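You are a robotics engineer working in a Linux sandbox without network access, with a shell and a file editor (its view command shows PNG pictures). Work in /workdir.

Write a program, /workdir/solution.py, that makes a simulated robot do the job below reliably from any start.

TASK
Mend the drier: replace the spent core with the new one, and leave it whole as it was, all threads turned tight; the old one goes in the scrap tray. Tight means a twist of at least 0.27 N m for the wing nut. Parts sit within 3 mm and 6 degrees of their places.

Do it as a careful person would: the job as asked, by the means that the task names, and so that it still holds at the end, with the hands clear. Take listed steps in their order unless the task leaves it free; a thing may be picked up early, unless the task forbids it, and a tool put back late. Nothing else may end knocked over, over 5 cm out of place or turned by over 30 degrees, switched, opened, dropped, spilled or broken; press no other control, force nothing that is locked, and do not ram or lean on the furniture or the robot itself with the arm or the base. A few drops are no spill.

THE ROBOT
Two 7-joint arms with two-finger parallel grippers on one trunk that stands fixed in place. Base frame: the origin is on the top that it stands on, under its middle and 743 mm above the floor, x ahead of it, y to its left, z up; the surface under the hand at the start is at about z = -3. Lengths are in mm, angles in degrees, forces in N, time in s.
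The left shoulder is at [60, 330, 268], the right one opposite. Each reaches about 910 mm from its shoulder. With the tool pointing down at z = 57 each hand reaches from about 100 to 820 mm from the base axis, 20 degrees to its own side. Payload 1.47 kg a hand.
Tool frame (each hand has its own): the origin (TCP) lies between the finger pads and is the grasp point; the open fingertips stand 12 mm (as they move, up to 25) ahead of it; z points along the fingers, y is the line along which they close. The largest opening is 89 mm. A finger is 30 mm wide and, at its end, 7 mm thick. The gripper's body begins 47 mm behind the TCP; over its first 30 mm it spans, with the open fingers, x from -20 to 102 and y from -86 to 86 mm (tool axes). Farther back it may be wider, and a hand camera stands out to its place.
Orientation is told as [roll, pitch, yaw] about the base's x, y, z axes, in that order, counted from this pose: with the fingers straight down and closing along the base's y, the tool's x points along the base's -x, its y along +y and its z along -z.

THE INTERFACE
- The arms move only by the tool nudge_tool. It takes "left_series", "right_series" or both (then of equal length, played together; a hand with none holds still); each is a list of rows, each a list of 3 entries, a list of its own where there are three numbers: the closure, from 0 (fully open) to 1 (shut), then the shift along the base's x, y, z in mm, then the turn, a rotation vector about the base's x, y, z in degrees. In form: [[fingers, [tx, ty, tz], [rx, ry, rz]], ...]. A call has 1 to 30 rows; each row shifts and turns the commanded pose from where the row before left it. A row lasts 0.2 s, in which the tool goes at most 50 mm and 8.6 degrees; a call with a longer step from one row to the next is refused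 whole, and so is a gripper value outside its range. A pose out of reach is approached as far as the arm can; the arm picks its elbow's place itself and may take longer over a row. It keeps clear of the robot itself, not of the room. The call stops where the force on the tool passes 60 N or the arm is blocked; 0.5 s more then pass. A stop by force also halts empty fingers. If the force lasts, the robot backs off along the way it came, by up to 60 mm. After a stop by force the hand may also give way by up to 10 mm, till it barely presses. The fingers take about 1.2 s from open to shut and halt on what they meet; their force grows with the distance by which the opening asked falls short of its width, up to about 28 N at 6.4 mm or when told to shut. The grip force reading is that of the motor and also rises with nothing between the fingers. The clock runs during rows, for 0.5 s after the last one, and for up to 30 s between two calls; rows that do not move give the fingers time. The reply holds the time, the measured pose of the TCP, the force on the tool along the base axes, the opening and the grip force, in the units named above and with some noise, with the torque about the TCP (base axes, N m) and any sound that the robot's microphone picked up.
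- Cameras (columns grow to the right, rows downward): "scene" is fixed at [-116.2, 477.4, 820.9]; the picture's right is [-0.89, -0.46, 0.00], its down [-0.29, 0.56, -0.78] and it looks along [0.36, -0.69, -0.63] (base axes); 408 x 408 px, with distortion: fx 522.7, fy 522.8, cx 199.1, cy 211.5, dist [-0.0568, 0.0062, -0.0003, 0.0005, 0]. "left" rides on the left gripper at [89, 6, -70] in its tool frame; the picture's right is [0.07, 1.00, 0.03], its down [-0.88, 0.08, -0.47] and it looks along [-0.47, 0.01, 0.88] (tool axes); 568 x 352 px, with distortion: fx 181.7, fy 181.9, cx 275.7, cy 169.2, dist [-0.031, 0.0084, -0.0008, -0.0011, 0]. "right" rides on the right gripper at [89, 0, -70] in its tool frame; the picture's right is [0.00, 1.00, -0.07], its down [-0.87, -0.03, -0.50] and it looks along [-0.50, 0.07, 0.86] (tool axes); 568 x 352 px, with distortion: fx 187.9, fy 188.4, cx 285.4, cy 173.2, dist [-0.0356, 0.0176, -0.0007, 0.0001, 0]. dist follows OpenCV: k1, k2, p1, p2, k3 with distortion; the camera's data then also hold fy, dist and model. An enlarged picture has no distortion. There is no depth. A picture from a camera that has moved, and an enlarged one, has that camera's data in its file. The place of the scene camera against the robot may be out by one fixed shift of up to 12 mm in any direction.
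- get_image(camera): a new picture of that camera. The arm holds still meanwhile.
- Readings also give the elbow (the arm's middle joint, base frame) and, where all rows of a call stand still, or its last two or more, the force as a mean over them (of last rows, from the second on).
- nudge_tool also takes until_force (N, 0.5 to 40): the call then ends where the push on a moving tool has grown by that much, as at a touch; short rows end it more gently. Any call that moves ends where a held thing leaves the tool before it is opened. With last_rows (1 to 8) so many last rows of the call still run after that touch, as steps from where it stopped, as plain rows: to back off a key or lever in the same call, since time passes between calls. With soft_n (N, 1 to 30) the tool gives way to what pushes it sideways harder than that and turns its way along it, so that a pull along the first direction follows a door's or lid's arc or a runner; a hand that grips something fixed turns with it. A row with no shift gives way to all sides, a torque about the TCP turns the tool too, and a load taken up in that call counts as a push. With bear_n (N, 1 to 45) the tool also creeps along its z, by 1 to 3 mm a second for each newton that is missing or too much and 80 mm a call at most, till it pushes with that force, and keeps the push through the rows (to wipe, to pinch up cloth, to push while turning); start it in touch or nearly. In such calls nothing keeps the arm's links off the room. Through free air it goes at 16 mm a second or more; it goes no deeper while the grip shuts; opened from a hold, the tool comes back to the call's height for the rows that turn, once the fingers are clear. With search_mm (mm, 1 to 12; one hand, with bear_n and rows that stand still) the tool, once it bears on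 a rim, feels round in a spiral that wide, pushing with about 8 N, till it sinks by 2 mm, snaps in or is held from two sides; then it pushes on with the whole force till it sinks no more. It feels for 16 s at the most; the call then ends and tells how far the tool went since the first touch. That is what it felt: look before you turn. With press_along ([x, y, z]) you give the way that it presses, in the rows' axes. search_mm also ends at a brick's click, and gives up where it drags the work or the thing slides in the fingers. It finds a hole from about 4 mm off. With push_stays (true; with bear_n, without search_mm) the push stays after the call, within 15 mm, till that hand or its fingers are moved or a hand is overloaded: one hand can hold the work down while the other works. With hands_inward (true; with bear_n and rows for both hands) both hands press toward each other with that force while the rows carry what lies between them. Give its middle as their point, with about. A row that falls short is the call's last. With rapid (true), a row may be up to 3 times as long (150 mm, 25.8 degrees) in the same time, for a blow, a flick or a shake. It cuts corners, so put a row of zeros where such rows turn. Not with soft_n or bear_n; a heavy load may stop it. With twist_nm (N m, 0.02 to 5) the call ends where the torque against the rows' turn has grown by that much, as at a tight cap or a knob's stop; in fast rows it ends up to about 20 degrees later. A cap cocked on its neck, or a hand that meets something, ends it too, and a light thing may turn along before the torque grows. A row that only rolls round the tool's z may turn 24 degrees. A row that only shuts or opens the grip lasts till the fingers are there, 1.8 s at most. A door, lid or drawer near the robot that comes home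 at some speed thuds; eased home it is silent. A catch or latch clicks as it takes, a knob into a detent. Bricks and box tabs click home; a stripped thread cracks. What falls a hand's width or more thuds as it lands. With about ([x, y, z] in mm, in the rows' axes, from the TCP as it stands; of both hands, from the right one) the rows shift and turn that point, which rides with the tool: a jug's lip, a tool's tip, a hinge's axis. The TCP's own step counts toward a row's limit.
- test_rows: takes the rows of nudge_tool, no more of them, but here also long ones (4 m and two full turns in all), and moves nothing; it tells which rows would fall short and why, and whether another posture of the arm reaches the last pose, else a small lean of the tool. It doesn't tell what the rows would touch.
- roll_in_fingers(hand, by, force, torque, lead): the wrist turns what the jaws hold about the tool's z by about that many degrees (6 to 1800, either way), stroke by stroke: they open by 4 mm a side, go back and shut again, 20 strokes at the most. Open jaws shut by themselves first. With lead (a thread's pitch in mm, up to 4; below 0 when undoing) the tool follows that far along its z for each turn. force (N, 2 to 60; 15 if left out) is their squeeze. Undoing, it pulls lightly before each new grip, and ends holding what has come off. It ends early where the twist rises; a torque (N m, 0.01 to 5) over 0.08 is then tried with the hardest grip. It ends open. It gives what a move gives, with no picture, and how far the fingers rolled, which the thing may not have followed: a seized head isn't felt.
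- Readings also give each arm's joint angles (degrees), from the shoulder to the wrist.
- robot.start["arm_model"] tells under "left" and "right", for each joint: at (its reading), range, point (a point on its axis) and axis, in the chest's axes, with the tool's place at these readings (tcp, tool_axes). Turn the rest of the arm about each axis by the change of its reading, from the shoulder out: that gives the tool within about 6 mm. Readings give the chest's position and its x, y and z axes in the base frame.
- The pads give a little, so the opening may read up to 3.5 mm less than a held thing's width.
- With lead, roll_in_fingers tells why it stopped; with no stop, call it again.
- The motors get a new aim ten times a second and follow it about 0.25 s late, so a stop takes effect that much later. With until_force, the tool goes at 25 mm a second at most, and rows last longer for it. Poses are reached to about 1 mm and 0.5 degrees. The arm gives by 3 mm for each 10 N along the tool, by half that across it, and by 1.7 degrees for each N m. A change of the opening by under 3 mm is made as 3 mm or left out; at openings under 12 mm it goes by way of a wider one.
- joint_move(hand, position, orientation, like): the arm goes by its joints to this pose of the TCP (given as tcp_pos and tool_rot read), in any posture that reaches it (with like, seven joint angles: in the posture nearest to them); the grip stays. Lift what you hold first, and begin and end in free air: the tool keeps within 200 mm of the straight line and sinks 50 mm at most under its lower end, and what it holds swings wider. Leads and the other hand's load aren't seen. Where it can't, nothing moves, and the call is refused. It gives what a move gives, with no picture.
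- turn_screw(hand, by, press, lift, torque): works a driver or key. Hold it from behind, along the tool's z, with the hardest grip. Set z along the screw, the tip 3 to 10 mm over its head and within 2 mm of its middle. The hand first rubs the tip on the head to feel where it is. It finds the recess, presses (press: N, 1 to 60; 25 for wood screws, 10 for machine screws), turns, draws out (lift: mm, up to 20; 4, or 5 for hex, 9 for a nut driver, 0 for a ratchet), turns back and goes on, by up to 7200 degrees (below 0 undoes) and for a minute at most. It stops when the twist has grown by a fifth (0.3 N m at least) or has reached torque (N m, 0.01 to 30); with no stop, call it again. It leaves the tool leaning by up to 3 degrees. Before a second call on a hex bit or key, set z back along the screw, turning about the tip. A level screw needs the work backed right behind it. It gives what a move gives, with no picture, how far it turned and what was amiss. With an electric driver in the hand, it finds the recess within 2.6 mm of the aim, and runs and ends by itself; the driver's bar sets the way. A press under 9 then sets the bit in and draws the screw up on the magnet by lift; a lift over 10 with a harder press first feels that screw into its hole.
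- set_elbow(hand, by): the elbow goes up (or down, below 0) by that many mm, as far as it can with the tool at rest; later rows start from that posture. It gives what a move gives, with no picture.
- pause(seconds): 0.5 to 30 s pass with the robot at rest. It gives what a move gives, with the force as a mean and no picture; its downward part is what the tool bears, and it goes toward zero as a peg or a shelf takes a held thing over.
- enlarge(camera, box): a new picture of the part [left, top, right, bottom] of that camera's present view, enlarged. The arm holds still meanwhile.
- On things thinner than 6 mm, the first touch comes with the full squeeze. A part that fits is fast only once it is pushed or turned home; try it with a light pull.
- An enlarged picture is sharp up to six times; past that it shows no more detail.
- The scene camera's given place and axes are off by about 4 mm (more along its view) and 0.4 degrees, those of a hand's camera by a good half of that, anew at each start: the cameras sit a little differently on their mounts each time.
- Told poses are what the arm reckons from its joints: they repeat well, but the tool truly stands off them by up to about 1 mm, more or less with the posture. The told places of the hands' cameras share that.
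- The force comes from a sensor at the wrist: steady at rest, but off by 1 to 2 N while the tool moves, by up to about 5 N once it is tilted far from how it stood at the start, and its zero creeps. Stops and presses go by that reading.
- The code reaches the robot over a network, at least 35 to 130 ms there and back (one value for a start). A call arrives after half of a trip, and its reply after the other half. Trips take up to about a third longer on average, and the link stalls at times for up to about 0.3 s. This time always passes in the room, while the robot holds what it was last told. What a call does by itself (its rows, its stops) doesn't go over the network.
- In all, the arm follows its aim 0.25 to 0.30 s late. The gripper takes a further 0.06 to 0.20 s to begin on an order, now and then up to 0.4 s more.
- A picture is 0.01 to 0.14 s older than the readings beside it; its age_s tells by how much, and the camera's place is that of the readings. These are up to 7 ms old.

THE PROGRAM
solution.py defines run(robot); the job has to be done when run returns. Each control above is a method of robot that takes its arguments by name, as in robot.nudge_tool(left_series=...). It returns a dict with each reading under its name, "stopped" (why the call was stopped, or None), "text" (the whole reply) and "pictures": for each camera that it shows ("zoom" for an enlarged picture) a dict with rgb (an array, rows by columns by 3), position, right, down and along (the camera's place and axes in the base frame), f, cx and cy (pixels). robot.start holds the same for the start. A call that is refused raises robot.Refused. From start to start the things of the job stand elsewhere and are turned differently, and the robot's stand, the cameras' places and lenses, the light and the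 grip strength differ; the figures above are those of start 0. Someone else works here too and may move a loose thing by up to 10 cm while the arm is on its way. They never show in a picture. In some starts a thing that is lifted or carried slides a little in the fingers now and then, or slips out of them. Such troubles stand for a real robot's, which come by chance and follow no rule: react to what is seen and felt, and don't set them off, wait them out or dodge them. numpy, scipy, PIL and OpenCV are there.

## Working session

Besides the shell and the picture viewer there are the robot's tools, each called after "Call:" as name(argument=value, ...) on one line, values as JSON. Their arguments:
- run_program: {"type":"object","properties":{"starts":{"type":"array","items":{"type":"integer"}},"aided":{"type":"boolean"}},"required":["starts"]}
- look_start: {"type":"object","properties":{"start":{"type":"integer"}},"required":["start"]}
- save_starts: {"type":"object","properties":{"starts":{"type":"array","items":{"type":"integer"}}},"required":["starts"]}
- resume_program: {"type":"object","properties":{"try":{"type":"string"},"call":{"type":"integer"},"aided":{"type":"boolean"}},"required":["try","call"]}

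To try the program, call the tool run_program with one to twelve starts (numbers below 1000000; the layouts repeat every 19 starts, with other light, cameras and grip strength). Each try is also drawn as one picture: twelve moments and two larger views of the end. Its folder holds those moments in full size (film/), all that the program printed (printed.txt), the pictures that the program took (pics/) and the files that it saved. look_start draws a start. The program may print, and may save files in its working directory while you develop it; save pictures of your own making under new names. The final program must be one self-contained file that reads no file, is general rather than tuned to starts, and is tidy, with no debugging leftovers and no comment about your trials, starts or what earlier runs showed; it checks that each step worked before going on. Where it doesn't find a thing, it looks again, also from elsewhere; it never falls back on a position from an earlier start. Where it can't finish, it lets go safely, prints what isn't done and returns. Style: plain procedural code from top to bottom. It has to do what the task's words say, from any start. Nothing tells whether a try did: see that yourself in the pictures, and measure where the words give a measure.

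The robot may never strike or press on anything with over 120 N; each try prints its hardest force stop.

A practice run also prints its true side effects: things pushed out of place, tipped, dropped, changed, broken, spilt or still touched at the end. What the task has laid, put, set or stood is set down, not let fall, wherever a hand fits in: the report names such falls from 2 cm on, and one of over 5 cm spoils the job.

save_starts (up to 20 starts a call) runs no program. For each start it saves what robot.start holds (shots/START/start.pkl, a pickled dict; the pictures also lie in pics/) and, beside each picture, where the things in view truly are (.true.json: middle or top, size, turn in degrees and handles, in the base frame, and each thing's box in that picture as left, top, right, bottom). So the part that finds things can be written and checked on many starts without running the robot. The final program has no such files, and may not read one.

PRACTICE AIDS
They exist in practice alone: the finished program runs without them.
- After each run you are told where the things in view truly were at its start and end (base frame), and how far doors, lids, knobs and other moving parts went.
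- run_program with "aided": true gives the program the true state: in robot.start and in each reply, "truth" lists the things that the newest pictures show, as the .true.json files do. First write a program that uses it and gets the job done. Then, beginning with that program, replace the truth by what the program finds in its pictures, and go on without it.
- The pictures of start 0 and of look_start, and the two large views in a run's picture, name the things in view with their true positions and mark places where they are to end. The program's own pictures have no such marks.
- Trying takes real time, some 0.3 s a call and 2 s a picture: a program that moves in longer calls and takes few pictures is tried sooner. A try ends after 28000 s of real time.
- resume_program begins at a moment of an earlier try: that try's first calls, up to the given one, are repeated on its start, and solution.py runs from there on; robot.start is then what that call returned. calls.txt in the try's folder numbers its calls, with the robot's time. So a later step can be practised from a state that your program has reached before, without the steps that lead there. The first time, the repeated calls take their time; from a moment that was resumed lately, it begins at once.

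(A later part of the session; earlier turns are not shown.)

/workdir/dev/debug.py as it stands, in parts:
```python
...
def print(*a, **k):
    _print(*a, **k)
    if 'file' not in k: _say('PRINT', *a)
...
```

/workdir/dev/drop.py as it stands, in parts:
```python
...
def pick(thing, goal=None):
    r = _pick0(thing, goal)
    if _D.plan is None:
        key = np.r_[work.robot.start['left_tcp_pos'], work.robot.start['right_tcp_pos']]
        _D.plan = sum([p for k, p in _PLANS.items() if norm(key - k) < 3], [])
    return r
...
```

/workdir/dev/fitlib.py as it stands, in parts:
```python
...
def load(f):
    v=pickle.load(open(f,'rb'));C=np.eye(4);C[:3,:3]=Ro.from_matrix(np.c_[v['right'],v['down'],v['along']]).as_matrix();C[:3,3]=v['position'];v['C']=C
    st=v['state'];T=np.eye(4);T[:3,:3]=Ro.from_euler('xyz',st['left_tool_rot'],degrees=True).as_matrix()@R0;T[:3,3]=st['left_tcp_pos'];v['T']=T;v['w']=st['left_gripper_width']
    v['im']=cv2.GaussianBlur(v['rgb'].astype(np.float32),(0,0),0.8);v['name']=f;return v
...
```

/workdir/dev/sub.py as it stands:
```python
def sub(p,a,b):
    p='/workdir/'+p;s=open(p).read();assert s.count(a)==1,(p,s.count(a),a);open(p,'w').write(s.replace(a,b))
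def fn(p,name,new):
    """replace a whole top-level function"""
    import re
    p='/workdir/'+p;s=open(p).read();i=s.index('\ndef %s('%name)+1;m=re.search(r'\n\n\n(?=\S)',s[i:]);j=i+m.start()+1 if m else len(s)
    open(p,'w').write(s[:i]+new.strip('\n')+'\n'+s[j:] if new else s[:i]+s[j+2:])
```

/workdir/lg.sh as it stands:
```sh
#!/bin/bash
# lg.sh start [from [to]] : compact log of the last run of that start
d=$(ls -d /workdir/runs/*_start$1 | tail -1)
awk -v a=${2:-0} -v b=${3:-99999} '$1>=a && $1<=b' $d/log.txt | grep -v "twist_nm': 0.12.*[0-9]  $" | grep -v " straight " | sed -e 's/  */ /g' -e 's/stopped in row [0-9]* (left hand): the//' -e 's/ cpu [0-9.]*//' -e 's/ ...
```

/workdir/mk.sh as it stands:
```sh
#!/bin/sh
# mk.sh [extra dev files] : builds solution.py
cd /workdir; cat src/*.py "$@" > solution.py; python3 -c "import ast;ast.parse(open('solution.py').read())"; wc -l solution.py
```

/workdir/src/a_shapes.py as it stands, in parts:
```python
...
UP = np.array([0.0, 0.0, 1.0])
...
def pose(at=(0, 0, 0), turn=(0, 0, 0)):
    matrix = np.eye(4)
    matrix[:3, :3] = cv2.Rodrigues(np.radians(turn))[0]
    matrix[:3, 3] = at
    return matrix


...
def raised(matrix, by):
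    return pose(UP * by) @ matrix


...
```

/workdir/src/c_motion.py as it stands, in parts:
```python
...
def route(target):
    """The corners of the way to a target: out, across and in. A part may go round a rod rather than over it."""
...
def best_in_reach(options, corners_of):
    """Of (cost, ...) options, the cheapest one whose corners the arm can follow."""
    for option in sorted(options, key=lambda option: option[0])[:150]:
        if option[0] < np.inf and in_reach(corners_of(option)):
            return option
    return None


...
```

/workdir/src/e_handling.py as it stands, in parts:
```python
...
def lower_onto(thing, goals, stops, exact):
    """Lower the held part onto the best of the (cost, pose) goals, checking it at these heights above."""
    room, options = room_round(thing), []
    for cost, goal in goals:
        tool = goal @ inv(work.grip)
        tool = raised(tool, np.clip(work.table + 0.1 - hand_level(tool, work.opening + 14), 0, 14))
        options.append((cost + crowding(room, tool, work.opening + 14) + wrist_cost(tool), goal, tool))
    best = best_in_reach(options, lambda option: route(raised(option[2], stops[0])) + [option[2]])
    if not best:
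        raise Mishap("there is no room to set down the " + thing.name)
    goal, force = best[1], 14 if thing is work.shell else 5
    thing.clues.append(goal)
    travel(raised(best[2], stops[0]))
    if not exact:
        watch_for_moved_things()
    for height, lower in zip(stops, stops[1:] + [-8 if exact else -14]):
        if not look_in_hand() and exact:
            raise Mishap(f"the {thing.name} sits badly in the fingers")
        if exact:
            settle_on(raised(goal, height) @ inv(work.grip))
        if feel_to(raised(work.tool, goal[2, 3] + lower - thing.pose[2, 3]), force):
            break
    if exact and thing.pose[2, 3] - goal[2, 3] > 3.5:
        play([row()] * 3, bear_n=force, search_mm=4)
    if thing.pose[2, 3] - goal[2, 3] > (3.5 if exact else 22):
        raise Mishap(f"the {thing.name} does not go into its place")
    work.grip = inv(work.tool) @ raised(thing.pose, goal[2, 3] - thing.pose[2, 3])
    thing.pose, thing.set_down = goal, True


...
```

View /tmp/b.png

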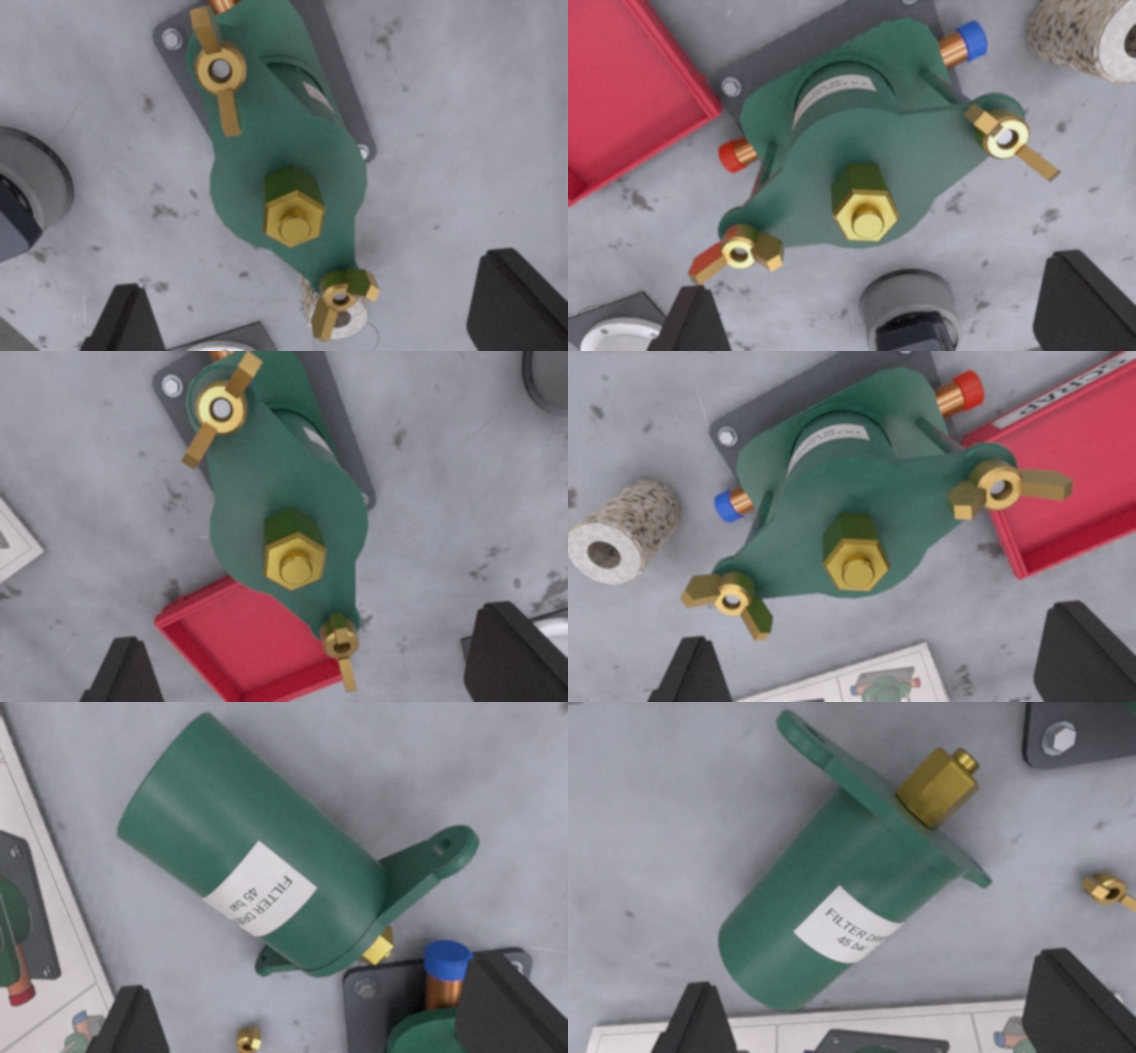

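```bash
cd /workdir && cat > /tmp/p7.py <<'EOF'
exec(open('/workdir/dev/sub.py').read())
sub('src/e_handling.py','''    best = best_in_reach(options, lambda option: route(raised(option[2], stops[0])) + [option[2]])''',
'''    best = best_in_reach(options, lambda option: route(raised(option[2], stops[0]))
                         + [option[2], option[2] @ pose(-80 * UP)])''')
EOF
python3 /tmp/p7.py; cat > dev/plans.py <<'EOF'
import pickle,sys,re,numpy as np
plans=eval(open(sys.argv[1]).read());out={}
for s,p in plans.items():
    st=pickle.load(open('/workdir/shots/%d/start.pkl'%s,'rb'))
    out[tuple(st['left_tcp_pos'])+tuple(st['right_tcp_pos'])]=p
t=open('/workdir/dev/drop.py').read()
t=re.sub(r'_PLANS = \{.*\}\n','_PLANS = %r\n'%out,t,count=1);open('/workdir/dev/drop.py','w').write(t);print(list(plans))
EOF
cat > /tmp/pl.txt <<'EOF'
{0:[('wing nut',1,'across',.1),('spring plate',1,'across',.3)],
 3:[('spent core',1,'across',.15),('wing nut',3,'across',.9)],
 5:[('shell',1,'across',.3),('wing nut',4,'across',.6)],
 10:[('wing nut',2,'across',.4),('new core',1,'across',.7)],
 11:[('spring plate',1,'across',.5),('shell',2,'across',.7)],
 13:[('wing nut',1,'rise',12),('spent core',1,'across',.4)],
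 18:[('new core',1,'across',.85),('wing nut',3,'across',.7)],
 19:[('shell',1,'rise',100),('spring plate',2,'across',.8)],
 20:[('wing nut',2,'across',.05),('spring plate',2,'across',.4)],
 4:[('spring plate', 1, 'across', 0.2), ('spent core', 1, 'across', 0.6)],
 17:[('spring plate', 1, 'across', 0.4), ('shell', 2, 'rise', 25), ('wing nut', 3, 'across', 0.5)],
 34:[('spent core',1,'across',.75),('shell',2,'across',.2),('wing nut',4,'across',.85)]}
EOF
python3 dev/plans.py /tmp/pl.txt && ./mk.sh dev/debug.py dev/drop.py
```

```text
[0, 3, 5, 10, 11, 13, 18, 19, 20, 4, 17, 34]
1847 solution.py
```

Call:
run_program(starts=[0,3,5,10,11,13,18,19,20,4,17,34], aided=true)

```text
start 0: the program ran to its end; ended at 1191 s after 752 calls; force stops 0; side effects: none; picture: runs/022_start0/film.png
truly, at the start (base frame, mm): new core middle [240.0, -201.0, 40.0], turned 95.0 degrees; drier shell middle [255.0, -23.0, 113.0], turned -87.0 degrees; wing nut middle [252.0, 40.0, 174.0], turned -100.0 degrees; wing nut middle [259.0, -85.0, 173.0], turned -148.0 degrees; scrap tray top [348.0, 160.0, 1.0], turned -83.0 degrees; leaflet middle [592.0, -225.0, 129.0], turned -90.0 degrees; scrap tray middle [348.0, 160.0, 14.0], turned -83.0 degrees
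truly, at the end (base frame, mm): drier shell middle [255.0, -24.0, 113.0], turned -87.0 degrees; wing nut middle [252.0, 40.0, 172.0], turned 103.0 degrees; wing nut middle [259.0, -85.0, 172.0], turned 114.0 degrees; spent core middle [348.0, 159.0, 44.0], turned -80.0 degrees; scrap tray top [348.0, 160.0, 1.0], turned -83.0 degrees; scrap tray middle [348.0, 160.0, 14.0], turned -83.0 degrees
Mishap: the wing nut has slipped.
Mishap: the spring plate has slipped.
The drier is mended.

start 3: the program ran to its end; ended at 1787 s after 1147 calls; force stops 0; side effects: none; picture: runs/022_start3/film.png
truly, at the start (base frame, mm): new core middle [333.0, -217.0, 39.0], turned -5.0 degrees; drier shell middle [347.0, -80.0, 110.0], turned -83.0 degrees; wing nut middle [340.0, -21.0, 167.0], turned -65.0 degrees; wing nut middle [354.0, -140.0, 166.0], turned -83.0 degrees; scrap tray top [431.0, 183.0, 2.0], turned -74.0 degrees; scrap tray middle [431.0, 183.0, 15.0], turned -74.0 degrees
truly, at the end (base frame, mm): drier shell middle [347.0, -81.0, 110.0], turned -83.0 degrees; wing nut middle [340.0, -21.0, 166.0], turned -137.0 degrees; wing nut middle [354.0, -140.0, 166.0], turned -30.0 degrees; spent core middle [431.0, 181.0, 43.0], turned -25.0 degrees; scrap tray top [431.0, 183.0, 2.0], turned -74.0 degrees
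Mishap: the wing nut has slipped.
Mishap: the wing nut has slipped.
Mishap: the spent core has slipped.
Mishap: the spring plate has slipped.
Mishap: the wing nut has slipped.
The drier is mended.

start 5: the program ran to its end; ended at 1701 s after 1033 calls; force stops 0; side effects: svc shell was dropped, not set down; picture: runs/022_start5/film.png
truly, at the start (base frame, mm): new core middle [121.0, -25.0, 34.0], turned 81.0 degrees; drier shell middle [278.0, -36.0, 106.0], turned -86.0 degrees; wing nut middle [274.0, 25.0, 166.0], turned -102.0 degrees; wing nut middle [282.0, -98.0, 166.0], turned 42.0 degrees; scrap tray top [304.0, 218.0, -5.0], turned -71.0 degrees; leaflet middle [534.0, -202.0, 126.0], turned -76.0 degrees; scrap tray middle [304.0, 218.0, 9.0], turned -71.0 degrees
truly, at the end (base frame, mm): new core middle [121.0, -25.0, 34.0], turned 81.0 degrees; spring plate middle [277.0, -35.0, 127.0], turned -88.0 degrees; drier shell middle [379.0, 3.0, 38.0], turned -64.0 degrees; wing nut middle [146.0, 54.0, 4.0], turned -120.0 degrees; wing nut middle [419.0, 86.0, 4.0], turned 104.0 degrees; spent core middle [277.0, -36.0, 76.0], turned -86.0 degrees; scrap tray top [304.0, 218.0, -5.0], turned -71.0 degrees; leaflet middle [539.0, -205.0, 126.0], turned -77.0 degrees
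Mishap: the shell has slipped.
Mishap: the hand cannot get at the shell.
Mishap: the hand cannot get at the shell.
Mishap: the hand cannot get at the shell.
Mishap: the hand cannot get at the shell.
Mishap: the hand cannot get at the shell.
Mishap: the hand cannot get at the shell.
Mishap: the hand cannot get at the shell.
Mishap: the hand cannot get at the shell.
Mishap: the hand cannot get at the shell.
Mishap: the hand cannot get at the shell.
Mishap: the hand cannot get at the shell.
Mishap: the hand cannot get at the shell.
Mishap: the hand cannot get at the shell.
Mishap: the hand cannot get at the shell.
Stopped: the job does not get on. Not done: set the shell aside; set the spring plate aside; put the spent core in the scrap tray; put the new core in its place; put the spring plate in its place; put the shell in its place; put a wing nut on; tighten a wing nut; put a wing nut on; tighten a wing nut.

start 10: the program ran to its end; ended at 1266 s after 2320 calls; force stops 0; side effects: none; picture: runs/022_start10/film.png
truly, at the start (base frame, mm): new core middle [46.0, -218.0, 39.0], turned -98.0 degrees; drier shell middle [152.0, -111.0, 110.0], turned -97.0 degrees; wing nut middle [159.0, -52.0, 166.0], turned -97.0 degrees; wing nut middle [144.0, -171.0, 168.0], turned 113.0 degrees; scrap tray top [138.0, 148.0, 1.0], turned -66.0 degrees; leaflet middle [380.0, -367.0, 124.0], turned -117.0 degrees; scrap tray middle [138.0, 148.0, 15.0], turned -66.0 degrees
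truly, at the end (base frame, mm): new core middle [-72.0, -290.0, 23.0], turned -97.0 degrees; spring plate middle [251.0, 39.0, 14.0], turned -139.0 degrees; drier shell middle [356.0, -5.0, 68.0], turned -80.0 degrees; wing nut middle [270.0, 127.0, 10.0], turned -7.0 degrees; spent core middle [139.0, 146.0, 43.0], turned -101.0 degrees; scrap tray top [138.0, 148.0, 1.0], turned -65.0 degrees
Mishap: the wing nut has slipped.
Mishap: the new core has slipped.
Mishap: there is no room to set down the new core.
Mishap: there is no room to set down the new core.
Mishap: there is no room to set down the new core.
Mishap: there is no room to set down the new core.
Mishap: there is no room to set down the new core.
Mishap: there is no room to set down the new core.
Mishap: there is no room to set down the new core.
Mishap: there is no room to set down the new core.
Mishap: there is no room to set down the new core.
Mishap: there is no room to set down the new core.
Mishap: there is no room to set down the new core.
Mishap: there is no room to set down the new core.
Mishap: there is no room to set down the new core.
Stopped: the job does not get on. Not done: put the new core in its place; put the spring plate in its place; put the shell in its place; put a wing nut on; tighten a wing nut; put a wing nut on; tighten a wing nut.
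The hand may not be clear: the hand has fallen short of its target.

start 11: the program ran to its end; ended at 1917 s after 1399 calls; force stops 0; side effects: none; picture: runs/022_start11/film.png
truly, at the start (base frame, mm): new core middle [96.0, -220.0, 30.0], turned -114.0 degrees; drier shell middle [245.0, -95.0, 95.0], turned -93.0 degrees; wing nut middle [249.0, -40.0, 146.0], turned -93.0 degrees; wing nut middle [242.0, -150.0, 148.0], turned -27.0 degrees; scrap tray top [304.0, 161.0, -4.0], turned -90.0 degrees; scrap tray middle [304.0, 161.0, 10.0], turned -90.0 degrees; leaflet middle [457.0, -477.0, 125.0], turned -93.0 degrees
truly, at the end (base frame, mm): new core middle [608.0, -79.0, 16.0], turned 174.0 degrees; spring plate middle [480.0, 227.0, 7.0], turned -69.0 degrees; drier shell middle [489.0, 10.0, 57.0], turned -80.0 degrees; wing nut middle [145.0, 54.0, 3.0], turned 60.0 degrees; wing nut middle [397.0, -99.0, 3.0], turned 123.0 degrees; spent core middle [303.0, 160.0, 34.0], turned -80.0 degrees; scrap tray top [304.0, 161.0, -4.0], turned -90.0 degrees; leaflet middle [457.0, -477.0, 125.0], turned -93.0 degrees; scrap tray middle [304.0, 161.0, 10.0], turned -90.0 degrees
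Mishap: the spring plate has slipped.
Mishap: the spring plate is not where it was.
Mishap: the spring plate has slipped.
Mishap: the new core sits badly in the fingers.
Mishap: the new core has slipped.
Mishap: the hand cannot get at the new core.
Mishap: the hand cannot get at the new core.
Mishap: the hand cannot get at the new core.
Mishap: the hand cannot get at the new core.
Mishap: the hand cannot get at the new core.
Mishap: the hand cannot get at the new core.
Mishap: the hand cannot get at the new core.
Mishap: the hand cannot get at the new core.
Mishap: the hand cannot get at the new core.
Mishap: the hand cannot get at the new core.
Stopped: the job does not get on. Not done: put the new core in its place; put the spring plate in its place; put the shell in its place; put a wing nut on; tighten a wing nut; put a wing nut on; tighten a wing nut.

start 13: the program ran to its end; ended at 1201 s after 788 calls; force stops 0; side effects: none; picture: runs/022_start13/film.png
truly, at the start (base frame, mm): new core middle [147.0, -220.0, 32.0], turned -79.0 degrees; drier shell middle [282.0, -25.0, 100.0], turned -94.0 degrees; wing nut middle [285.0, 32.0, 154.0], turned -94.0 degrees; wing nut middle [278.0, -83.0, 154.0], turned -94.0 degrees; scrap tray top [444.0, 176.0, -3.0], turned -100.0 degrees
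truly, at the end (base frame, mm): new core middle [282.0, -26.0, 72.0], turned -49.0 degrees; spring plate middle [282.0, -26.0, 119.0], turned -94.0 degrees; drier shell middle [282.0, -26.0, 100.0], turned -94.0 degrees; wing nut middle [285.0, 32.0, 154.0], turned -102.0 degrees; wing nut middle [278.0, -83.0, 154.0], turned -6.0 degrees; spent core middle [444.0, 175.0, 36.0], turned -67.0 degrees; scrap tray top [444.0, 176.0, -3.0], turned -100.0 degrees
Mishap: the wing nut has slipped.
Mishap: the spent core has slipped.
The drier is mended.

start 18: the program ran to its end; ended at 1237 s after 818 calls; force stops 0; side effects: none; picture: runs/022_start18/film.png
truly, at the start (base frame, mm): new core middle [458.0, -107.0, 31.0], turned 72.0 degrees; drier shell middle [305.0, -125.0, 102.0], turned -94.0 degrees; wing nut middle [309.0, -65.0, 158.0], turned 148.0 degrees; wing nut middle [300.0, -184.0, 157.0], turned -94.0 degrees; scrap tray top [223.0, 170.0, -6.0], turned -104.0 degrees; leaflet middle [463.0, -528.0, 131.0], turned -108.0 degrees; scrap tray middle [223.0, 170.0, 7.0], turned -104.0 degrees
truly, at the end (base frame, mm): drier shell middle [305.0, -126.0, 102.0], turned -94.0 degrees; wing nut middle [309.0, -65.0, 157.0], turned 136.0 degrees; wing nut middle [300.0, -184.0, 157.0], turned -73.0 degrees; spent core middle [223.0, 170.0, 35.0], turned -81.0 degrees; scrap tray top [223.0, 170.0, -6.0], turned -104.0 degrees; leaflet middle [463.0, -528.0, 131.0], turned -108.0 degrees
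Mishap: the new core has slipped.
Mishap: the wing nut has slipped.
The drier is mended.

start 19: the program ran to its end; ended at 1306 s after 864 calls; force stops 0; side effects: none; picture: runs/022_start19/film.png
truly, at the start (base frame, mm): new core middle [240.0, -201.0, 40.0], turned 95.0 degrees; drier shell middle [255.0, -23.0, 113.0], turned -87.0 degrees; wing nut middle [252.0, 40.0, 174.0], turned -100.0 degrees; wing nut middle [259.0, -85.0, 173.0], turned -148.0 degrees; scrap tray top [348.0, 160.0, 1.0], turned -83.0 degrees; scrap tray middle [348.0, 160.0, 14.0], turned -83.0 degrees
truly, at the end (base frame, mm): drier shell middle [255.0, -23.0, 113.0], turned -88.0 degrees; wing nut middle [252.0, 39.0, 172.0], turned -26.0 degrees; wing nut middle [259.0, -85.0, 172.0], turned -131.0 degrees; spent core middle [347.0, 160.0, 44.0], turned -84.0 degrees; scrap tray middle [348.0, 160.0, 14.0], turned -83.0 degrees
Mishap: the shell has slipped.
Mishap: the spring plate has slipped.
The drier is mended.

start 20: the program ran to its end; ended at 1321 s after 753 calls; force stops 0; side effects: none; picture: runs/022_start20/film.png
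truly, at the start (base frame, mm): new core middle [63.0, -168.0, 39.0], turned -174.0 degrees; drier shell middle [167.0, -75.0, 110.0], turned -84.0 degrees; wing nut middle [161.0, -15.0, 167.0], turned -84.0 degrees; wing nut middle [173.0, -135.0, 167.0], turned -84.0 degrees; scrap tray top [312.0, 83.0, 1.0], turned -92.0 degrees; leaflet middle [433.0, -306.0, 126.0], turned -80.0 degrees; scrap tray middle [312.0, 83.0, 15.0], turned -92.0 degrees
truly, at the end (base frame, mm): new core middle [167.0, -76.0, 81.0], turned 162.0 degrees; spring plate middle [359.0, 43.0, 21.0], turned 110.0 degrees; drier shell middle [356.0, 295.0, 68.0], turned -40.0 degrees; wing nut middle [295.0, -51.0, 10.0], turned -80.0 degrees; wing nut middle [475.0, 55.0, 10.0], turned -100.0 degrees; spent core middle [311.0, 82.0, 43.0], turned -81.0 degrees; scrap tray top [312.0, 83.0, 1.0], turned -92.0 degrees; leaflet middle [433.0, -306.0, 126.0], turned -80.0 degrees
Mishap: the wing nut has slipped.
Mishap: the spring plate is not where it was.
Mishap: the spring plate has slipped.
Stopped: cannot find the spring plate. Not done: put the spring plate in its place; put the shell in its place; put a wing nut on; tighten a wing nut; put a wing nut on; tighten a wing nut.

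start 4: the program ran to its end; ended at 955 s after 589 calls; force stops 0; side effects: none; picture: runs/022_start4/film.png
truly, at the start (base frame, mm): new core middle [450.0, 45.0, 33.0], turned 167.0 degrees; drier shell middle [335.0, -53.0, 103.0], turned -86.0 degrees; wing nut middle [331.0, 7.0, 160.0], turned 7.0 degrees; wing nut middle [340.0, -113.0, 160.0], turned -86.0 degrees; scrap tray top [228.0, 129.0, -5.0], turned -40.0 degrees; scrap tray middle [228.0, 129.0, 9.0], turned -40.0 degrees
truly, at the end (base frame, mm): new core middle [450.0, 45.0, 33.0], turned 167.0 degrees; drier shell middle [356.0, 295.0, 62.0], turned -80.0 degrees; wing nut middle [416.0, 145.0, 4.0], turned -100.0 degrees; wing nut middle [190.0, -110.0, 4.0], turned 60.0 degrees; spent core middle [234.0, 39.0, 69.0], turned -81.0 degrees; scrap tray top [228.0, 129.0, -5.0], turned -40.0 degrees; scrap tray middle [228.0, 129.0, 10.0], turned -40.0 degrees
Mishap: the spring plate has slipped.
Mishap: the spent core has slipped.
Stopped: cannot find the spent core. Not done: put the spent core in the scrap tray; put the new core in its place; put the spring plate in its place; put the shell in its place; put a wing nut on; tighten a wing nut; put a wing nut on; tighten a wing nut.

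start 17: the program ran to its end; ended at 1504 s after 994 calls; force stops 0; side effects: none; picture: runs/022_start17/film.png
truly, at the start (base frame, mm): new core middle [393.0, -138.0, 38.0], turned 68.0 degrees; drier shell middle [216.0, -118.0, 109.0], turned -85.0 degrees; wing nut middle [211.0, -58.0, 168.0], turned 124.0 degrees; wing nut middle [221.0, -179.0, 165.0], turned -85.0 degrees; scrap tray top [367.0, 108.0, 0.0], turned -59.0 degrees; scrap tray middle [367.0, 108.0, 14.0], turned -59.0 degrees
truly, at the end (base frame, mm): drier shell middle [216.0, -119.0, 109.0], turned -86.0 degrees; wing nut middle [211.0, -58.0, 166.0], turned 14.0 degrees; wing nut middle [221.0, -179.0, 165.0], turned 136.0 degrees; spent core middle [366.0, 109.0, 42.0], turned -79.0 degrees; scrap tray top [367.0, 108.0, 0.0], turned -59.0 degrees
Mishap: the spring plate has slipped.
Mishap: the shell has slipped.
Mishap: the wing nut has slipped.
Mishap: the wing nut has slipped.
The drier is mended.

start 34: the program ran to its end; ended at 1410 s after 1017 calls; force stops 0; side effects: none; picture: runs/022_start34/film.png
truly, at the start (base frame, mm): new core middle [253.0, -313.0, 40.0], turned -24.0 degrees; drier shell middle [333.0, -104.0, 113.0], turned -85.0 degrees; wing nut middle [328.0, -43.0, 173.0], turned 106.0 degrees; wing nut middle [339.0, -166.0, 171.0], turned -85.0 degrees; scrap tray top [421.0, 125.0, 1.0], turned -99.0 degrees; leaflet middle [522.0, -329.0, 121.0], turned -93.0 degrees; scrap tray middle [421.0, 125.0, 14.0], turned -99.0 degrees
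truly, at the end (base frame, mm): drier shell middle [334.0, -105.0, 113.0], turned -85.0 degrees; wing nut middle [328.0, -43.0, 171.0], turned 25.0 degrees; wing nut middle [339.0, -166.0, 171.0], turned -166.0 degrees; spent core middle [446.0, 140.0, 28.0], turned -6.0 degrees; scrap tray middle [420.0, 123.0, 14.0], turned -99.0 degrees
Mishap: the spent core has slipped.
Mishap: the shell has slipped.
Mishap: the wing nut has slipped.
Mishap: the wing nut has slipped.
The drier is mended.
```

```bash
cd /workdir && W=185 ./lg.sh 11 400 1300 | grep -E "pick|tool|lower_onto|look_in_hand|PRINT|DROP|MOVED|hunt" | head -50; python3 - <<'EOF'
import cv2,glob,numpy as np
ims=[]
for s in (5,10,11,20,4):
    im=cv2.imread('/workdir/runs/022_start%d/film.png'%s);ims.append(im[600:,120:520])
ims.append(0*ims[0])
cv2.imwrite('/tmp/b.png',np.vstack([np.hstack(ims[:3]),np.hstack(ims[3:])]))
EOF
```

```text
 408.3 pick -> None spring plate [245.2 -95.1 111.3] foot 97.2 yaw 86.6 tilt 1.3 | true [245, -95, 113] foot 98.0 yaw -93.0 tilt 0 v40-41 c246
 408.3 tool [245.7 -95. 136.4] yaw 107 lean [0.3 0.9] wrist -5 w 24.9
 411.6 DROP ('spring plate', 1, 'across', 0.5) [183.9 -78.8 154.3]
 420.3 PRINT Mishap: the spring plate has slipped.
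 531.4 hunt -> True spring plate [62. -79.1 8.1] foot 22.2 yaw -0.0 tilt 179.5 | true [62, -79, 7] foot -8.0 yaw -97.0 tilt 180 v57-66 c329
 550.9 pick -> None spring plate [62. -79.3 8.1] foot 22.2 yaw -0.4 tilt 179.5 | true [62, -79, 7] foot -8.0 yaw -97.0 tilt 180 v67-69 c340
 550.9 tool [64.5 -81. 20.8] yaw 150 lean [10.1 17.2] wrist 38 w 45.1
 561.0 look_in_hand -> True spring plate [383.5 -4.2 29.9] foot 36.9 yaw 118.6 tilt 119.6 | true [385, -4, 30] foot -3.0 yaw -8.0 tilt 120 v71-71 grip [-3.7 0.1 -0.1] [19.5 -0.1] q 0.44
 563.7 . {'until_force': 5} [381.4, -13.7, 19.5] -111.0 F [-0.2, -1.4, 0.4] Tz 0.01 w 45.1 the force on the tool changed by as much 
 563.7 lower_onto -> None spring plate [385. -5. 9.4] foot 16.2 yaw 119.2 tilt 119.0 | true [385, -4, 30] foot -3.0 yaw -8.0 tilt 120 v70-71 c346
 563.7 tool [381.4 -13.7 19.5] yaw -111 lean [37.9 -13.9] wrist 140 w 45.1
 597.8 pick -> None spring plate [385.6 -4.9 10.1] foot 16.7 yaw 120.3 tilt 118.0 | true [386, -4, 10] foot -23.0 yaw -9.0 tilt 118 v74-75 c368
 597.8 tool [383. -11.7 20.3] yaw 71 lean [18.6 -6.7] wrist -38 w 45.1
 600.8 look_in_hand -> True spring plate [385.1 -4. 31.5] foot 37.6 yaw 119.0 tilt 115.6 | true [386, -4, 31] foot -1.0 yaw -13.0 tilt 119 v77-77 grip [5.9 0.1 2.2] [-40.6 0.1] q 0.71 l
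 603.7 . {'until_force': 5} [382.6, -12.2, 20.2] 67.8 F [-0.3, -0.9, 0.0] Tz 0.0 w 45.1 the force on the tool changed by as much 
 603.7 lower_onto -> None spring plate [385. -5. 9.3] foot 16.2 yaw 115.7 tilt 119.0 | true [386, -4, 31] foot -1.0 yaw -13.0 tilt 119 v76-77 c373
 603.7 tool [382.6 -12.2 20.2] yaw 68 lean [17.9 -7.2] wrist -41 w 45.1
 628.2 PRINT Mishap: the spring plate is not where it was.
 718.6 pick -> None spring plate [380. -1.5 8.9] foot 16.1 yaw 111.3 tilt 120.9 | true [381, -2, 9] foot -26.0 yaw -12.0 tilt 118 v99-101 c457
 718.6 tool [377.3 -6. 20. ] yaw 62 lean [7.7 -5.9] wrist -63 w 44.4
 724.2 look_in_hand -> True spring plate [384.3 -4.6 32. ] foot 38.4 yaw 42.8 tilt 116.7 | true [385, -5, 32] foot -3.0 yaw -85.0 tilt 116 v103-103 grip [8.4 0.1 1.8] [-44.9 -0.1] q 0.9
 727.1 . {'until_force': 5} [379.8, -4.2, 20.3] -9.5 F [-0.1, -1.4, 0.7] Tz 0.03 w 44.4 the force on the tool changed by as much 
 727.1 lower_onto -> None spring plate [385. -5. 9.4] foot 16.2 yaw 40.1 tilt 119.0 | true [385, -5, 32] foot -3.0 yaw -85.0 tilt 116 v102-103 c462
 727.1 tool [379.8 -4.2 20.3] yaw -10 lean [-2.4 -11.5] wrist -132 w 44.4
 762.7 pick -> None spring plate [385.6 -4.2 10.1] foot 16.8 yaw 40.4 tilt 118.3 | true [386, -5, 10] foot -25.0 yaw -83.0 tilt 118 v106-107 c484
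 762.7 tool [380.9 -3.9 20.4] yaw -11 lean [-1. -5.1] wrist -132 w 44.4
 765.4 look_in_hand -> True spring plate [384.1 -4.9 31.4] foot 38.7 yaw 39.9 tilt 120.8 | true [385, -5, 31] foot -4.0 yaw -81.0 tilt 119 v109-109 grip [8.1 0.1 2.8] [-46.9 -0.1] q 0.8
 768.2 . {'until_force': 5} [381.0, -4.9, 20.7] -9.3 F [-0.6, -0.4, 0.5] Tz -0.01 w 44.4 the force on the tool changed by as much 
 768.2 lower_onto -> None spring plate [385. -5. 9.4] foot 16.2 yaw 41.3 tilt 119.0 | true [385, -5, 31] foot -4.0 yaw -81.0 tilt 119 v108-109 c489
 768.2 tool [381. -4.9 20.7] yaw -9 lean [-0.9 -4.1] wrist -131 w 44.4
 795.9 pick -> None spring plate [385.2 -5. 9. ] foot 15.5 yaw 41.4 tilt 117.6 | true [385, -5, 10] foot -25.0 yaw -82.0 tilt 118 v112-113 c506
 795.9 tool [380. -3.8 19.8] yaw -11 lean [-1.8 -4.9] wrist -132 w 44.4
 799.3 look_in_hand -> True spring plate [385.8 -3.8 32.3] foot 39.6 yaw 40.3 tilt 121.0 | true [387, -4, 32] foot -3.0 yaw -79.0 tilt 119 v115-115 grip [8. 0.1 2.2] [-47.1 -0.1] q 0.84
 802.1 . {'until_force': 5} [381.9, -4.1, 20.1] -8.8 F [0.3, -0.9, 0.7] Tz 0.0 w 44.4 the force on the tool changed by as much 
 802.1 lower_onto -> None spring plate [385. -5. 9.4] foot 16.2 yaw 42.0 tilt 119.0 | true [387, -4, 32] foot -3.0 yaw -79.0 tilt 119 v114-115 c511
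 802.1 tool [381.9 -4.1 20.1] yaw -9 lean [-0.5 -3.8] wrist -130 w 44.4
 831.2 pick -> None spring plate [386.2 -4.5 10. ] foot 16.7 yaw 43.2 tilt 118.1 | true [387, -5, 10] foot -25.0 yaw -80.0 tilt 118 v118-119 c528
 831.2 tool [381.1 -4.1 20.3] yaw -8 lean [-0.7 -4.8] wrist -127 w 44.4
 834.1 . {} [380.3, -3.8, 41.9] -9.8 F [-0.5, -0.2, -0.1] Tz -0.01 w 30.8 the held thing left the tool; the comman 
 836.6 PRINT Mishap: the spring plate has slipped.
 839.0 look_in_hand -> True spring plate [385.1 -4.8 25.4] foot 32.0 yaw 41.6 tilt 118.0 | true [390, -5, 7] foot -8.0 yaw -41.0 tilt 180 v120-120 grip [8.3 -0. 9.4] [-48.7 0.1] q 0.36 
 840.2 . {'until_force': 5} [380.6, -4.1, 42.6] -9.8 F [-0.8, -0.4, 1.9] Tz 0.0 w 18.0 the force on the tool changed by as much 
 840.2 lower_onto -> None spring plate [385. -5. 9.4] foot 16.2 yaw 40.5 tilt 119.0 | true [390, -5, 7] foot -8.0 yaw -41.0 tilt 180 v120-120 c535
 840.2 tool [380.6 -4.1 42.6] yaw -10 lean [-0.6 -3.7] wrist -132 w 18.0
 930.1 pick -> None spring plate [390. -5.8 7.8] foot 22.0 yaw 18.5 tilt 179.9 | true [390, -6, 7] foot -8.0 yaw -42.0 tilt 180 v138-140 c603
 930.1 tool [388.3 -5.4 20.2] yaw -11 lean [-1.9 -9.8] wrist -143 w 44.9
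 936.6 look_in_hand -> True spring plate [475. 159.8 28.8] foot 35.8 yaw 118.1 tilt 120.0 | true [474, 159, 30] foot -4.0 yaw 19.0 tilt 119 v142-142 grip [-3.7 0.1 -0.1] [8.9 -0. ] q 0.
 939.2 . {'until_force': 5} [478.2, 169.3, 18.3] 68.9 F [-0.2, -0.2, 1.3] Tz -0.12 w 44.9 the force on the tool changed by as much 
 939.2 lower_onto -> None spring plate [475. 160. 9.4] foot 16.2 yaw 119.0 tilt 119.0 | true [474, 159, 30] foot -4.0 yaw 19.0 tilt 119 v141-142 c608
 939.2 tool [478.2 169.3 18.3] yaw 69 lean [-47.7 17.8] wrist -156 w 44.9
```

View /tmp/b.png

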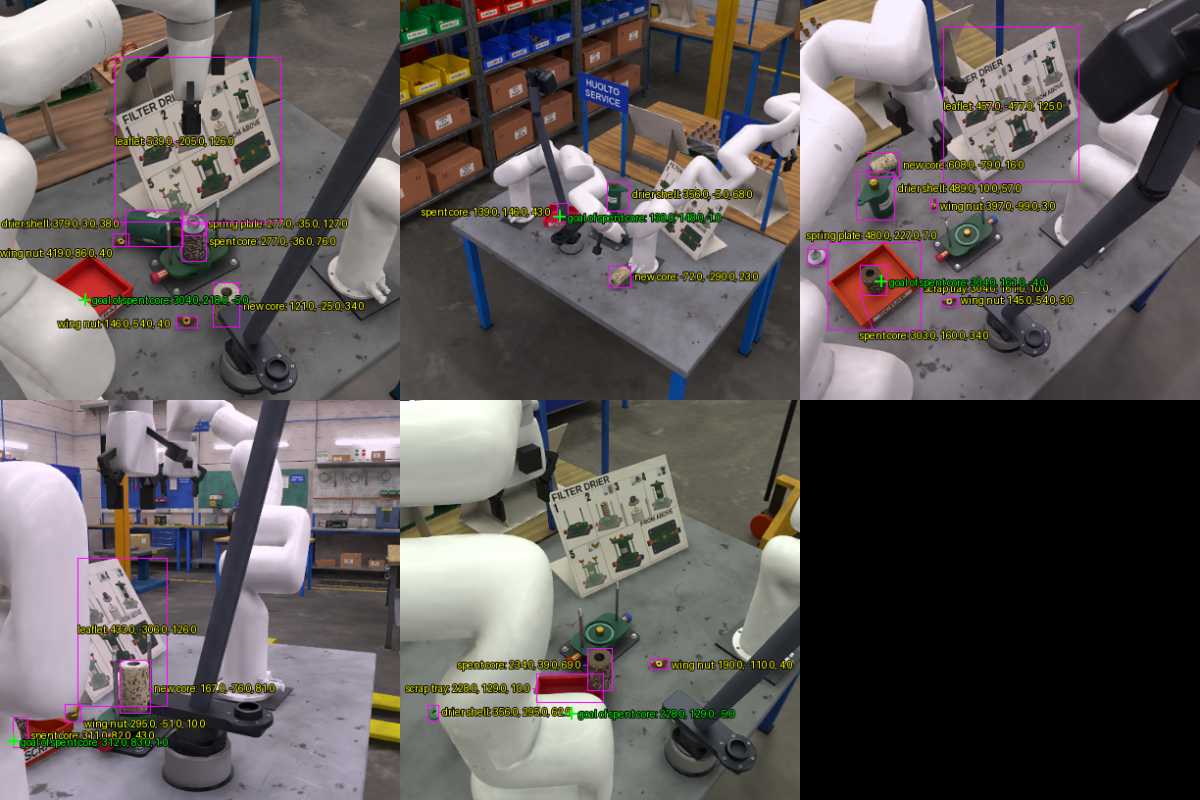

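```bash
cd /workdir && W=200 ./lg.sh 11 1000 1300 | grep -E "new core|tool|PRINT| \. " | grep -v "> 0.0 " | tail -22 | head -18; echo; W=170 ./lg.sh 20 700 1400 | grep -E "plate|PRINT|DROP" | cut -c1-150 | head -24; echo;  W=170 ./lg.sh 4 600 1400 | grep -E "spent|PRINT|DROP" | cut -c1-150 | tail -14; echo; W=170 ./lg.sh 10 1100 1400 | grep -E -A6 "pick ->" | tail -9
```

```text
1059.1 tool [475.6 221.1 19.1] yaw 68 lean [18.5 -7.3] wrist -60 w 44.4
1067.2 . {'until_force': 5} [478.1, 229.5, 15.0] 70.4 F [0.1, -0.4, 1.3] Tz -0.21 w 44.4 the force on the tool changed by as much 
1067.2 tool [478.1 229.5 15. ] yaw 71 lean [-63.1 22.2] wrist -153 w 44.4
1102.7 tool [245.7 -94.9 101. ] yaw 77 lean [0.4 -0.7] wrist -31 w 48.4
1113.7 . {'until_force': 5} [303.1, 159.9, 67.4] 89.8 F [-0.8, -0.3, -1.5] Tz -0.02 w 48.4 the force on the tool changed by as much 
1113.7 tool [303.1 159.9 67.4] yaw 90 lean [-0.3 -0.2] wrist -58 w 48.4
1133.1 still_there -> True new core [96.5 -220.1 28.9] foot -9.1 yaw -1.6 tilt 0.7 | true [96, -220, 30] foot -8.0 yaw -114.0 tilt 0 v175-175 q 0.70 l 0.22 c728
1140.8 pick -> None new core [96.5 -220.1 28.9] foot -9.1 yaw -1.6 tilt 0.7 | true [96, -220, 30] foot -8.0 yaw -114.0 tilt 0 v173-175 c734
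1140.8 tool [98.5 -215.6 66.4] yaw -112 lean [-11.4 3.8] wrist 164 w 47.3
1145.4 look_in_hand -> False new core [242.8 -98.5 102.1] foot 64.0 yaw 10.7 tilt 0.8 | true [238, -115, 85] foot 41.0 yaw -99.0 tilt 15 v176-176 grip [10.9 -0. 74.9] [-11.9 0. ] q 0.41 l 0.07 c737
1145.4 PRINT Mishap: the new core sits badly in the fingers.
1148.3 . {} [242.0, -90.4, 134.3] -99.6 F [-0.8, -0.8, 0.3] Tz -0.01 w 0.0 the held thing left the tool; the comman 
1152.3 PRINT Mishap: the new core has slipped.
1234.6 identify -> 0.18 new core [609.4 -81.3 9.7] foot 8.6 yaw -7.6 tilt 88.4 | true [608, -79, 16] foot -16.0 yaw 174.0 tilt 90 v197-198 q 0.66 l 0.28 c809
1254.7 identify -> 0.26 new core [608.5 -78.7 15.5] foot 16.2 yaw -6.1 tilt 91.1 | true [608, -79, 16] foot -16.0 yaw 174.0 tilt 90 v200-202 q 0.77 l 0.34 c823
1254.7 hunt -> True new core [608.5 -78.7 15.5] foot 16.2 yaw -6.1 tilt 91.1 | true [608, -79, 16] foot -16.0 yaw 174.0 tilt 90 v193-202 c823
1254.7 PRINT Mishap: the hand cannot get at the new core.
1288.8 identify -> 0.24 new core [608.2 -79. 15.6] foot 16.3 yaw -6.2 tilt 91.0 | true [608, -79, 16] foot -16.0 yaw 174.0 tilt 90 v209-211 q 0.70 l 0.34 c851

 702.9 identify -> 0.0 spring plate [475.2 159.1 13.7] foot -1.7 yaw 99.8 tilt 1.0 | true [514, 95, 14] foot -3.0 yaw -86.0 tilt 0 v92-93 q 0.06 l 0.0
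 702.9 identify -> 0.0 spring plate [475.2 159.1 13.7] foot -1.7 yaw 99.8 tilt 1.0 | true [514, 95, 14] foot -3.0 yaw -86.0 tilt 0 v92-93 q 0.09 l 0.0
 756.7 identify -> 0.4 spring plate [513.7 95. 15. ] foot -0.5 yaw -0.5 tilt 0.0 | true [514, 95, 14] foot -3.0 yaw -86.0 tilt 0 v103-104 q 0.95 l 0.4
 766.6 identify -> 0.34 spring plate [513.8 95.2 13.2] foot -2.3 yaw -0.5 tilt 0.1 | true [514, 95, 14] foot -3.0 yaw -86.0 tilt 0 v105-106 q 0.80 l 0
 766.6 hunt -> True spring plate [513.8 95.2 13.2] foot -2.3 yaw -0.5 tilt 0.1 | true [514, 95, 14] foot -3.0 yaw -86.0 tilt 0 v99-106 c477
 773.9 still_there -> True spring plate [513.9 95.2 13.2] foot -2.3 yaw -0.5 tilt 0.1 | true [514, 95, 14] foot -3.0 yaw -86.0 tilt 0 v108-108 q 0.66 
 779.0 pick -> None spring plate [513.9 95.2 13.2] foot -2.3 yaw -0.5 tilt 0.1 | true [514, 95, 14] foot -3.0 yaw -86.0 tilt 0 v107-108 c486
 782.2 DROP ('spring plate', 2, 'across', 0.4) [361.4 19.5 131. ]
 791.1 PRINT Mishap: the spring plate has slipped.
 887.0 identify -> 0.09 spring plate [167.4 -75.6 128.9] foot 113.5 yaw 96.7 tilt 1.0 | true [359, 43, 21] foot -17.0 yaw 110.0 tilt 118 v127-128 q 0.
 894.3 identify -> 0.0 spring plate [167.4 -75.6 128.9] foot 113.5 yaw 96.7 tilt 1.0 | true [359, 43, 21] foot -17.0 yaw 110.0 tilt 118 v129-130 q 0.3
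 894.3 identify -> 0.0 spring plate [167.4 -75.6 128.9] foot 113.5 yaw 96.7 tilt 1.0 | true [359, 43, 21] foot -17.0 yaw 110.0 tilt 118 v129-130 q 0.3
 902.8 identify -> 0.0 spring plate [210. -10. 16.6] foot 3.2 yaw -70.0 tilt 30.0 | true [359, 43, 21] foot -17.0 yaw 110.0 tilt 118 v131-132 q 0.32 l
 914.0 identify -> 0.0 spring plate [476. 58. 16.6] foot 3.2 yaw 100.0 tilt 30.0 | true [359, 43, 21] foot -17.0 yaw 110.0 tilt 118 v133-134 q 0.20 l 
 920.8 identify -> 0.0 spring plate [360. 42. 18.3] foot 25.8 yaw -100.0 tilt 119.0 | true [359, 43, 21] foot -17.0 yaw 110.0 tilt 118 v135-136 q 0.64
 920.8 identify -> 0.0 spring plate [167.3 -75.3 129.3] foot 113.8 yaw 96.2 tilt 0.0 | true [359, 43, 21] foot -17.0 yaw 110.0 tilt 118 v127-128 q 0.6
 920.8 identify -> 0.0 spring plate [210. -10. 16.6] foot 3.2 yaw -70.0 tilt 30.0 | true [359, 43, 21] foot -17.0 yaw 110.0 tilt 118 v131-132 q 0.24 l
 920.8 identify -> 0.0 spring plate [476. 58. 16.6] foot 3.2 yaw 100.0 tilt 30.0 | true [359, 43, 21] foot -17.0 yaw 110.0 tilt 118 v133-134 q 0.19 l 
 920.8 identify -> 0.0 spring plate [360. 42. 18.3] foot 25.8 yaw -100.0 tilt 119.0 | true [359, 43, 21] foot -17.0 yaw 110.0 tilt 118 v135-136 q 0.48
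 920.8 hunt -> False spring plate [360. 42. 18.3] foot 25.8 yaw -100.0 tilt 119.0 | true [359, 43, 21] foot -17.0 yaw 110.0 tilt 118 v123-136 c579
 990.2 identify -> 0.1 spring plate [164.9 -76. 128.5] foot 113.0 yaw 96.4 tilt 2.1 | true [359, 43, 21] foot -17.0 yaw 110.0 tilt 118 v141-142 q 0.63
 996.9 identify -> 0.0 spring plate [164.9 -76. 128.5] foot 113.0 yaw 96.4 tilt 2.1 | true [359, 43, 21] foot -17.0 yaw 110.0 tilt 118 v143-144 q 0.34
 996.9 identify -> 0.0 spring plate [164.9 -76. 128.5] foot 113.0 yaw 96.4 tilt 2.1 | true [359, 43, 21] foot -17.0 yaw 110.0 tilt 118 v143-144 q 0.41
1004.8 identify -> 0.0 spring plate [231.1 -127.6 21.6] foot 29.1 yaw 80.0 tilt 119.0 | true [359, 43, 21] foot -17.0 yaw 110.0 tilt 118 v145-146 q 0.

 856.2 identify -> 0.0 spent core [231.9 37.5 125.9] foot 84.4 yaw 98.7 tilt 0.2 | true [234, 39, 69] foot 28.0 yaw -81.0 tilt 0 v132-133 q 0.48 l 0.1
 856.2 identify -> 0.0 spent core [737.7 14.8 16.4] foot 16.4 yaw 10.0 tilt 90.0 | true [234, 39, 69] foot 28.0 yaw -81.0 tilt 0 v134-135 q 0.34 l 0.0
 856.2 hunt -> False spent core [737.7 14.8 16.4] foot 16.4 yaw 10.0 tilt 90.0 | true [234, 39, 69] foot 28.0 yaw -81.0 tilt 0 v124-135 c550
 856.2 hunt -> False spent core ? c551
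 905.2 identify -> 0.0 spent core [317.2 41.7 46.3] foot 46.3 yaw 50.0 tilt 90.0 | true [234, 39, 69] foot 28.0 yaw -81.0 tilt 0 v140-141 q 0.34 l 0.0
 911.4 identify -> 0.0 spent core [336.3 65.2 16.4] foot 16.4 yaw 50.0 tilt 90.0 | true [234, 39, 69] foot 28.0 yaw -81.0 tilt 0 v142-143 q 0.26 l 0.0
 919.1 identify -> 0.0 spent core [235.1 40.6 125.9] foot 84.4 yaw 98.7 tilt 0.2 | true [234, 39, 69] foot 28.0 yaw -81.0 tilt 0 v144-145 q 0.38 l 0.0
 926.4 identify -> 0.0 spent core [451.1 47.2 114.2] foot 72.7 yaw 0.0 tilt 0.0 | true [234, 39, 69] foot 28.0 yaw -81.0 tilt 0 v146-147 q 0.31 l 0.04
 926.4 identify -> 0.0 spent core [317.2 41.7 46.3] foot 46.3 yaw 50.0 tilt 90.0 | true [234, 39, 69] foot 28.0 yaw -81.0 tilt 0 v140-141 q 0.33 l 0.0
 926.4 identify -> 0.0 spent core [336.3 65.2 16.4] foot 16.4 yaw 50.0 tilt 90.0 | true [234, 39, 69] foot 28.0 yaw -81.0 tilt 0 v142-143 q 0.35 l 0.0
 926.4 identify -> 0.0 spent core [235.1 40.6 125.9] foot 84.4 yaw 98.7 tilt 0.2 | true [234, 39, 69] foot 28.0 yaw -81.0 tilt 0 v144-145 q 0.41 l 0.0
 926.4 identify -> 0.0 spent core [451.1 47.2 114.2] foot 72.7 yaw 0.0 tilt 0.0 | true [234, 39, 69] foot 28.0 yaw -81.0 tilt 0 v146-147 q 0.45 l 0.07
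 926.4 hunt -> False spent core [451.1 47.2 114.2] foot 72.7 yaw 0.0 tilt 0.0 | true [234, 39, 69] foot 28.0 yaw -81.0 tilt 0 v136-147 c586
 926.4 PRINT Stopped: cannot find the spent core. Not done: put the spent core in the scrap tray; put the new core in its place; put the spring plate 
```

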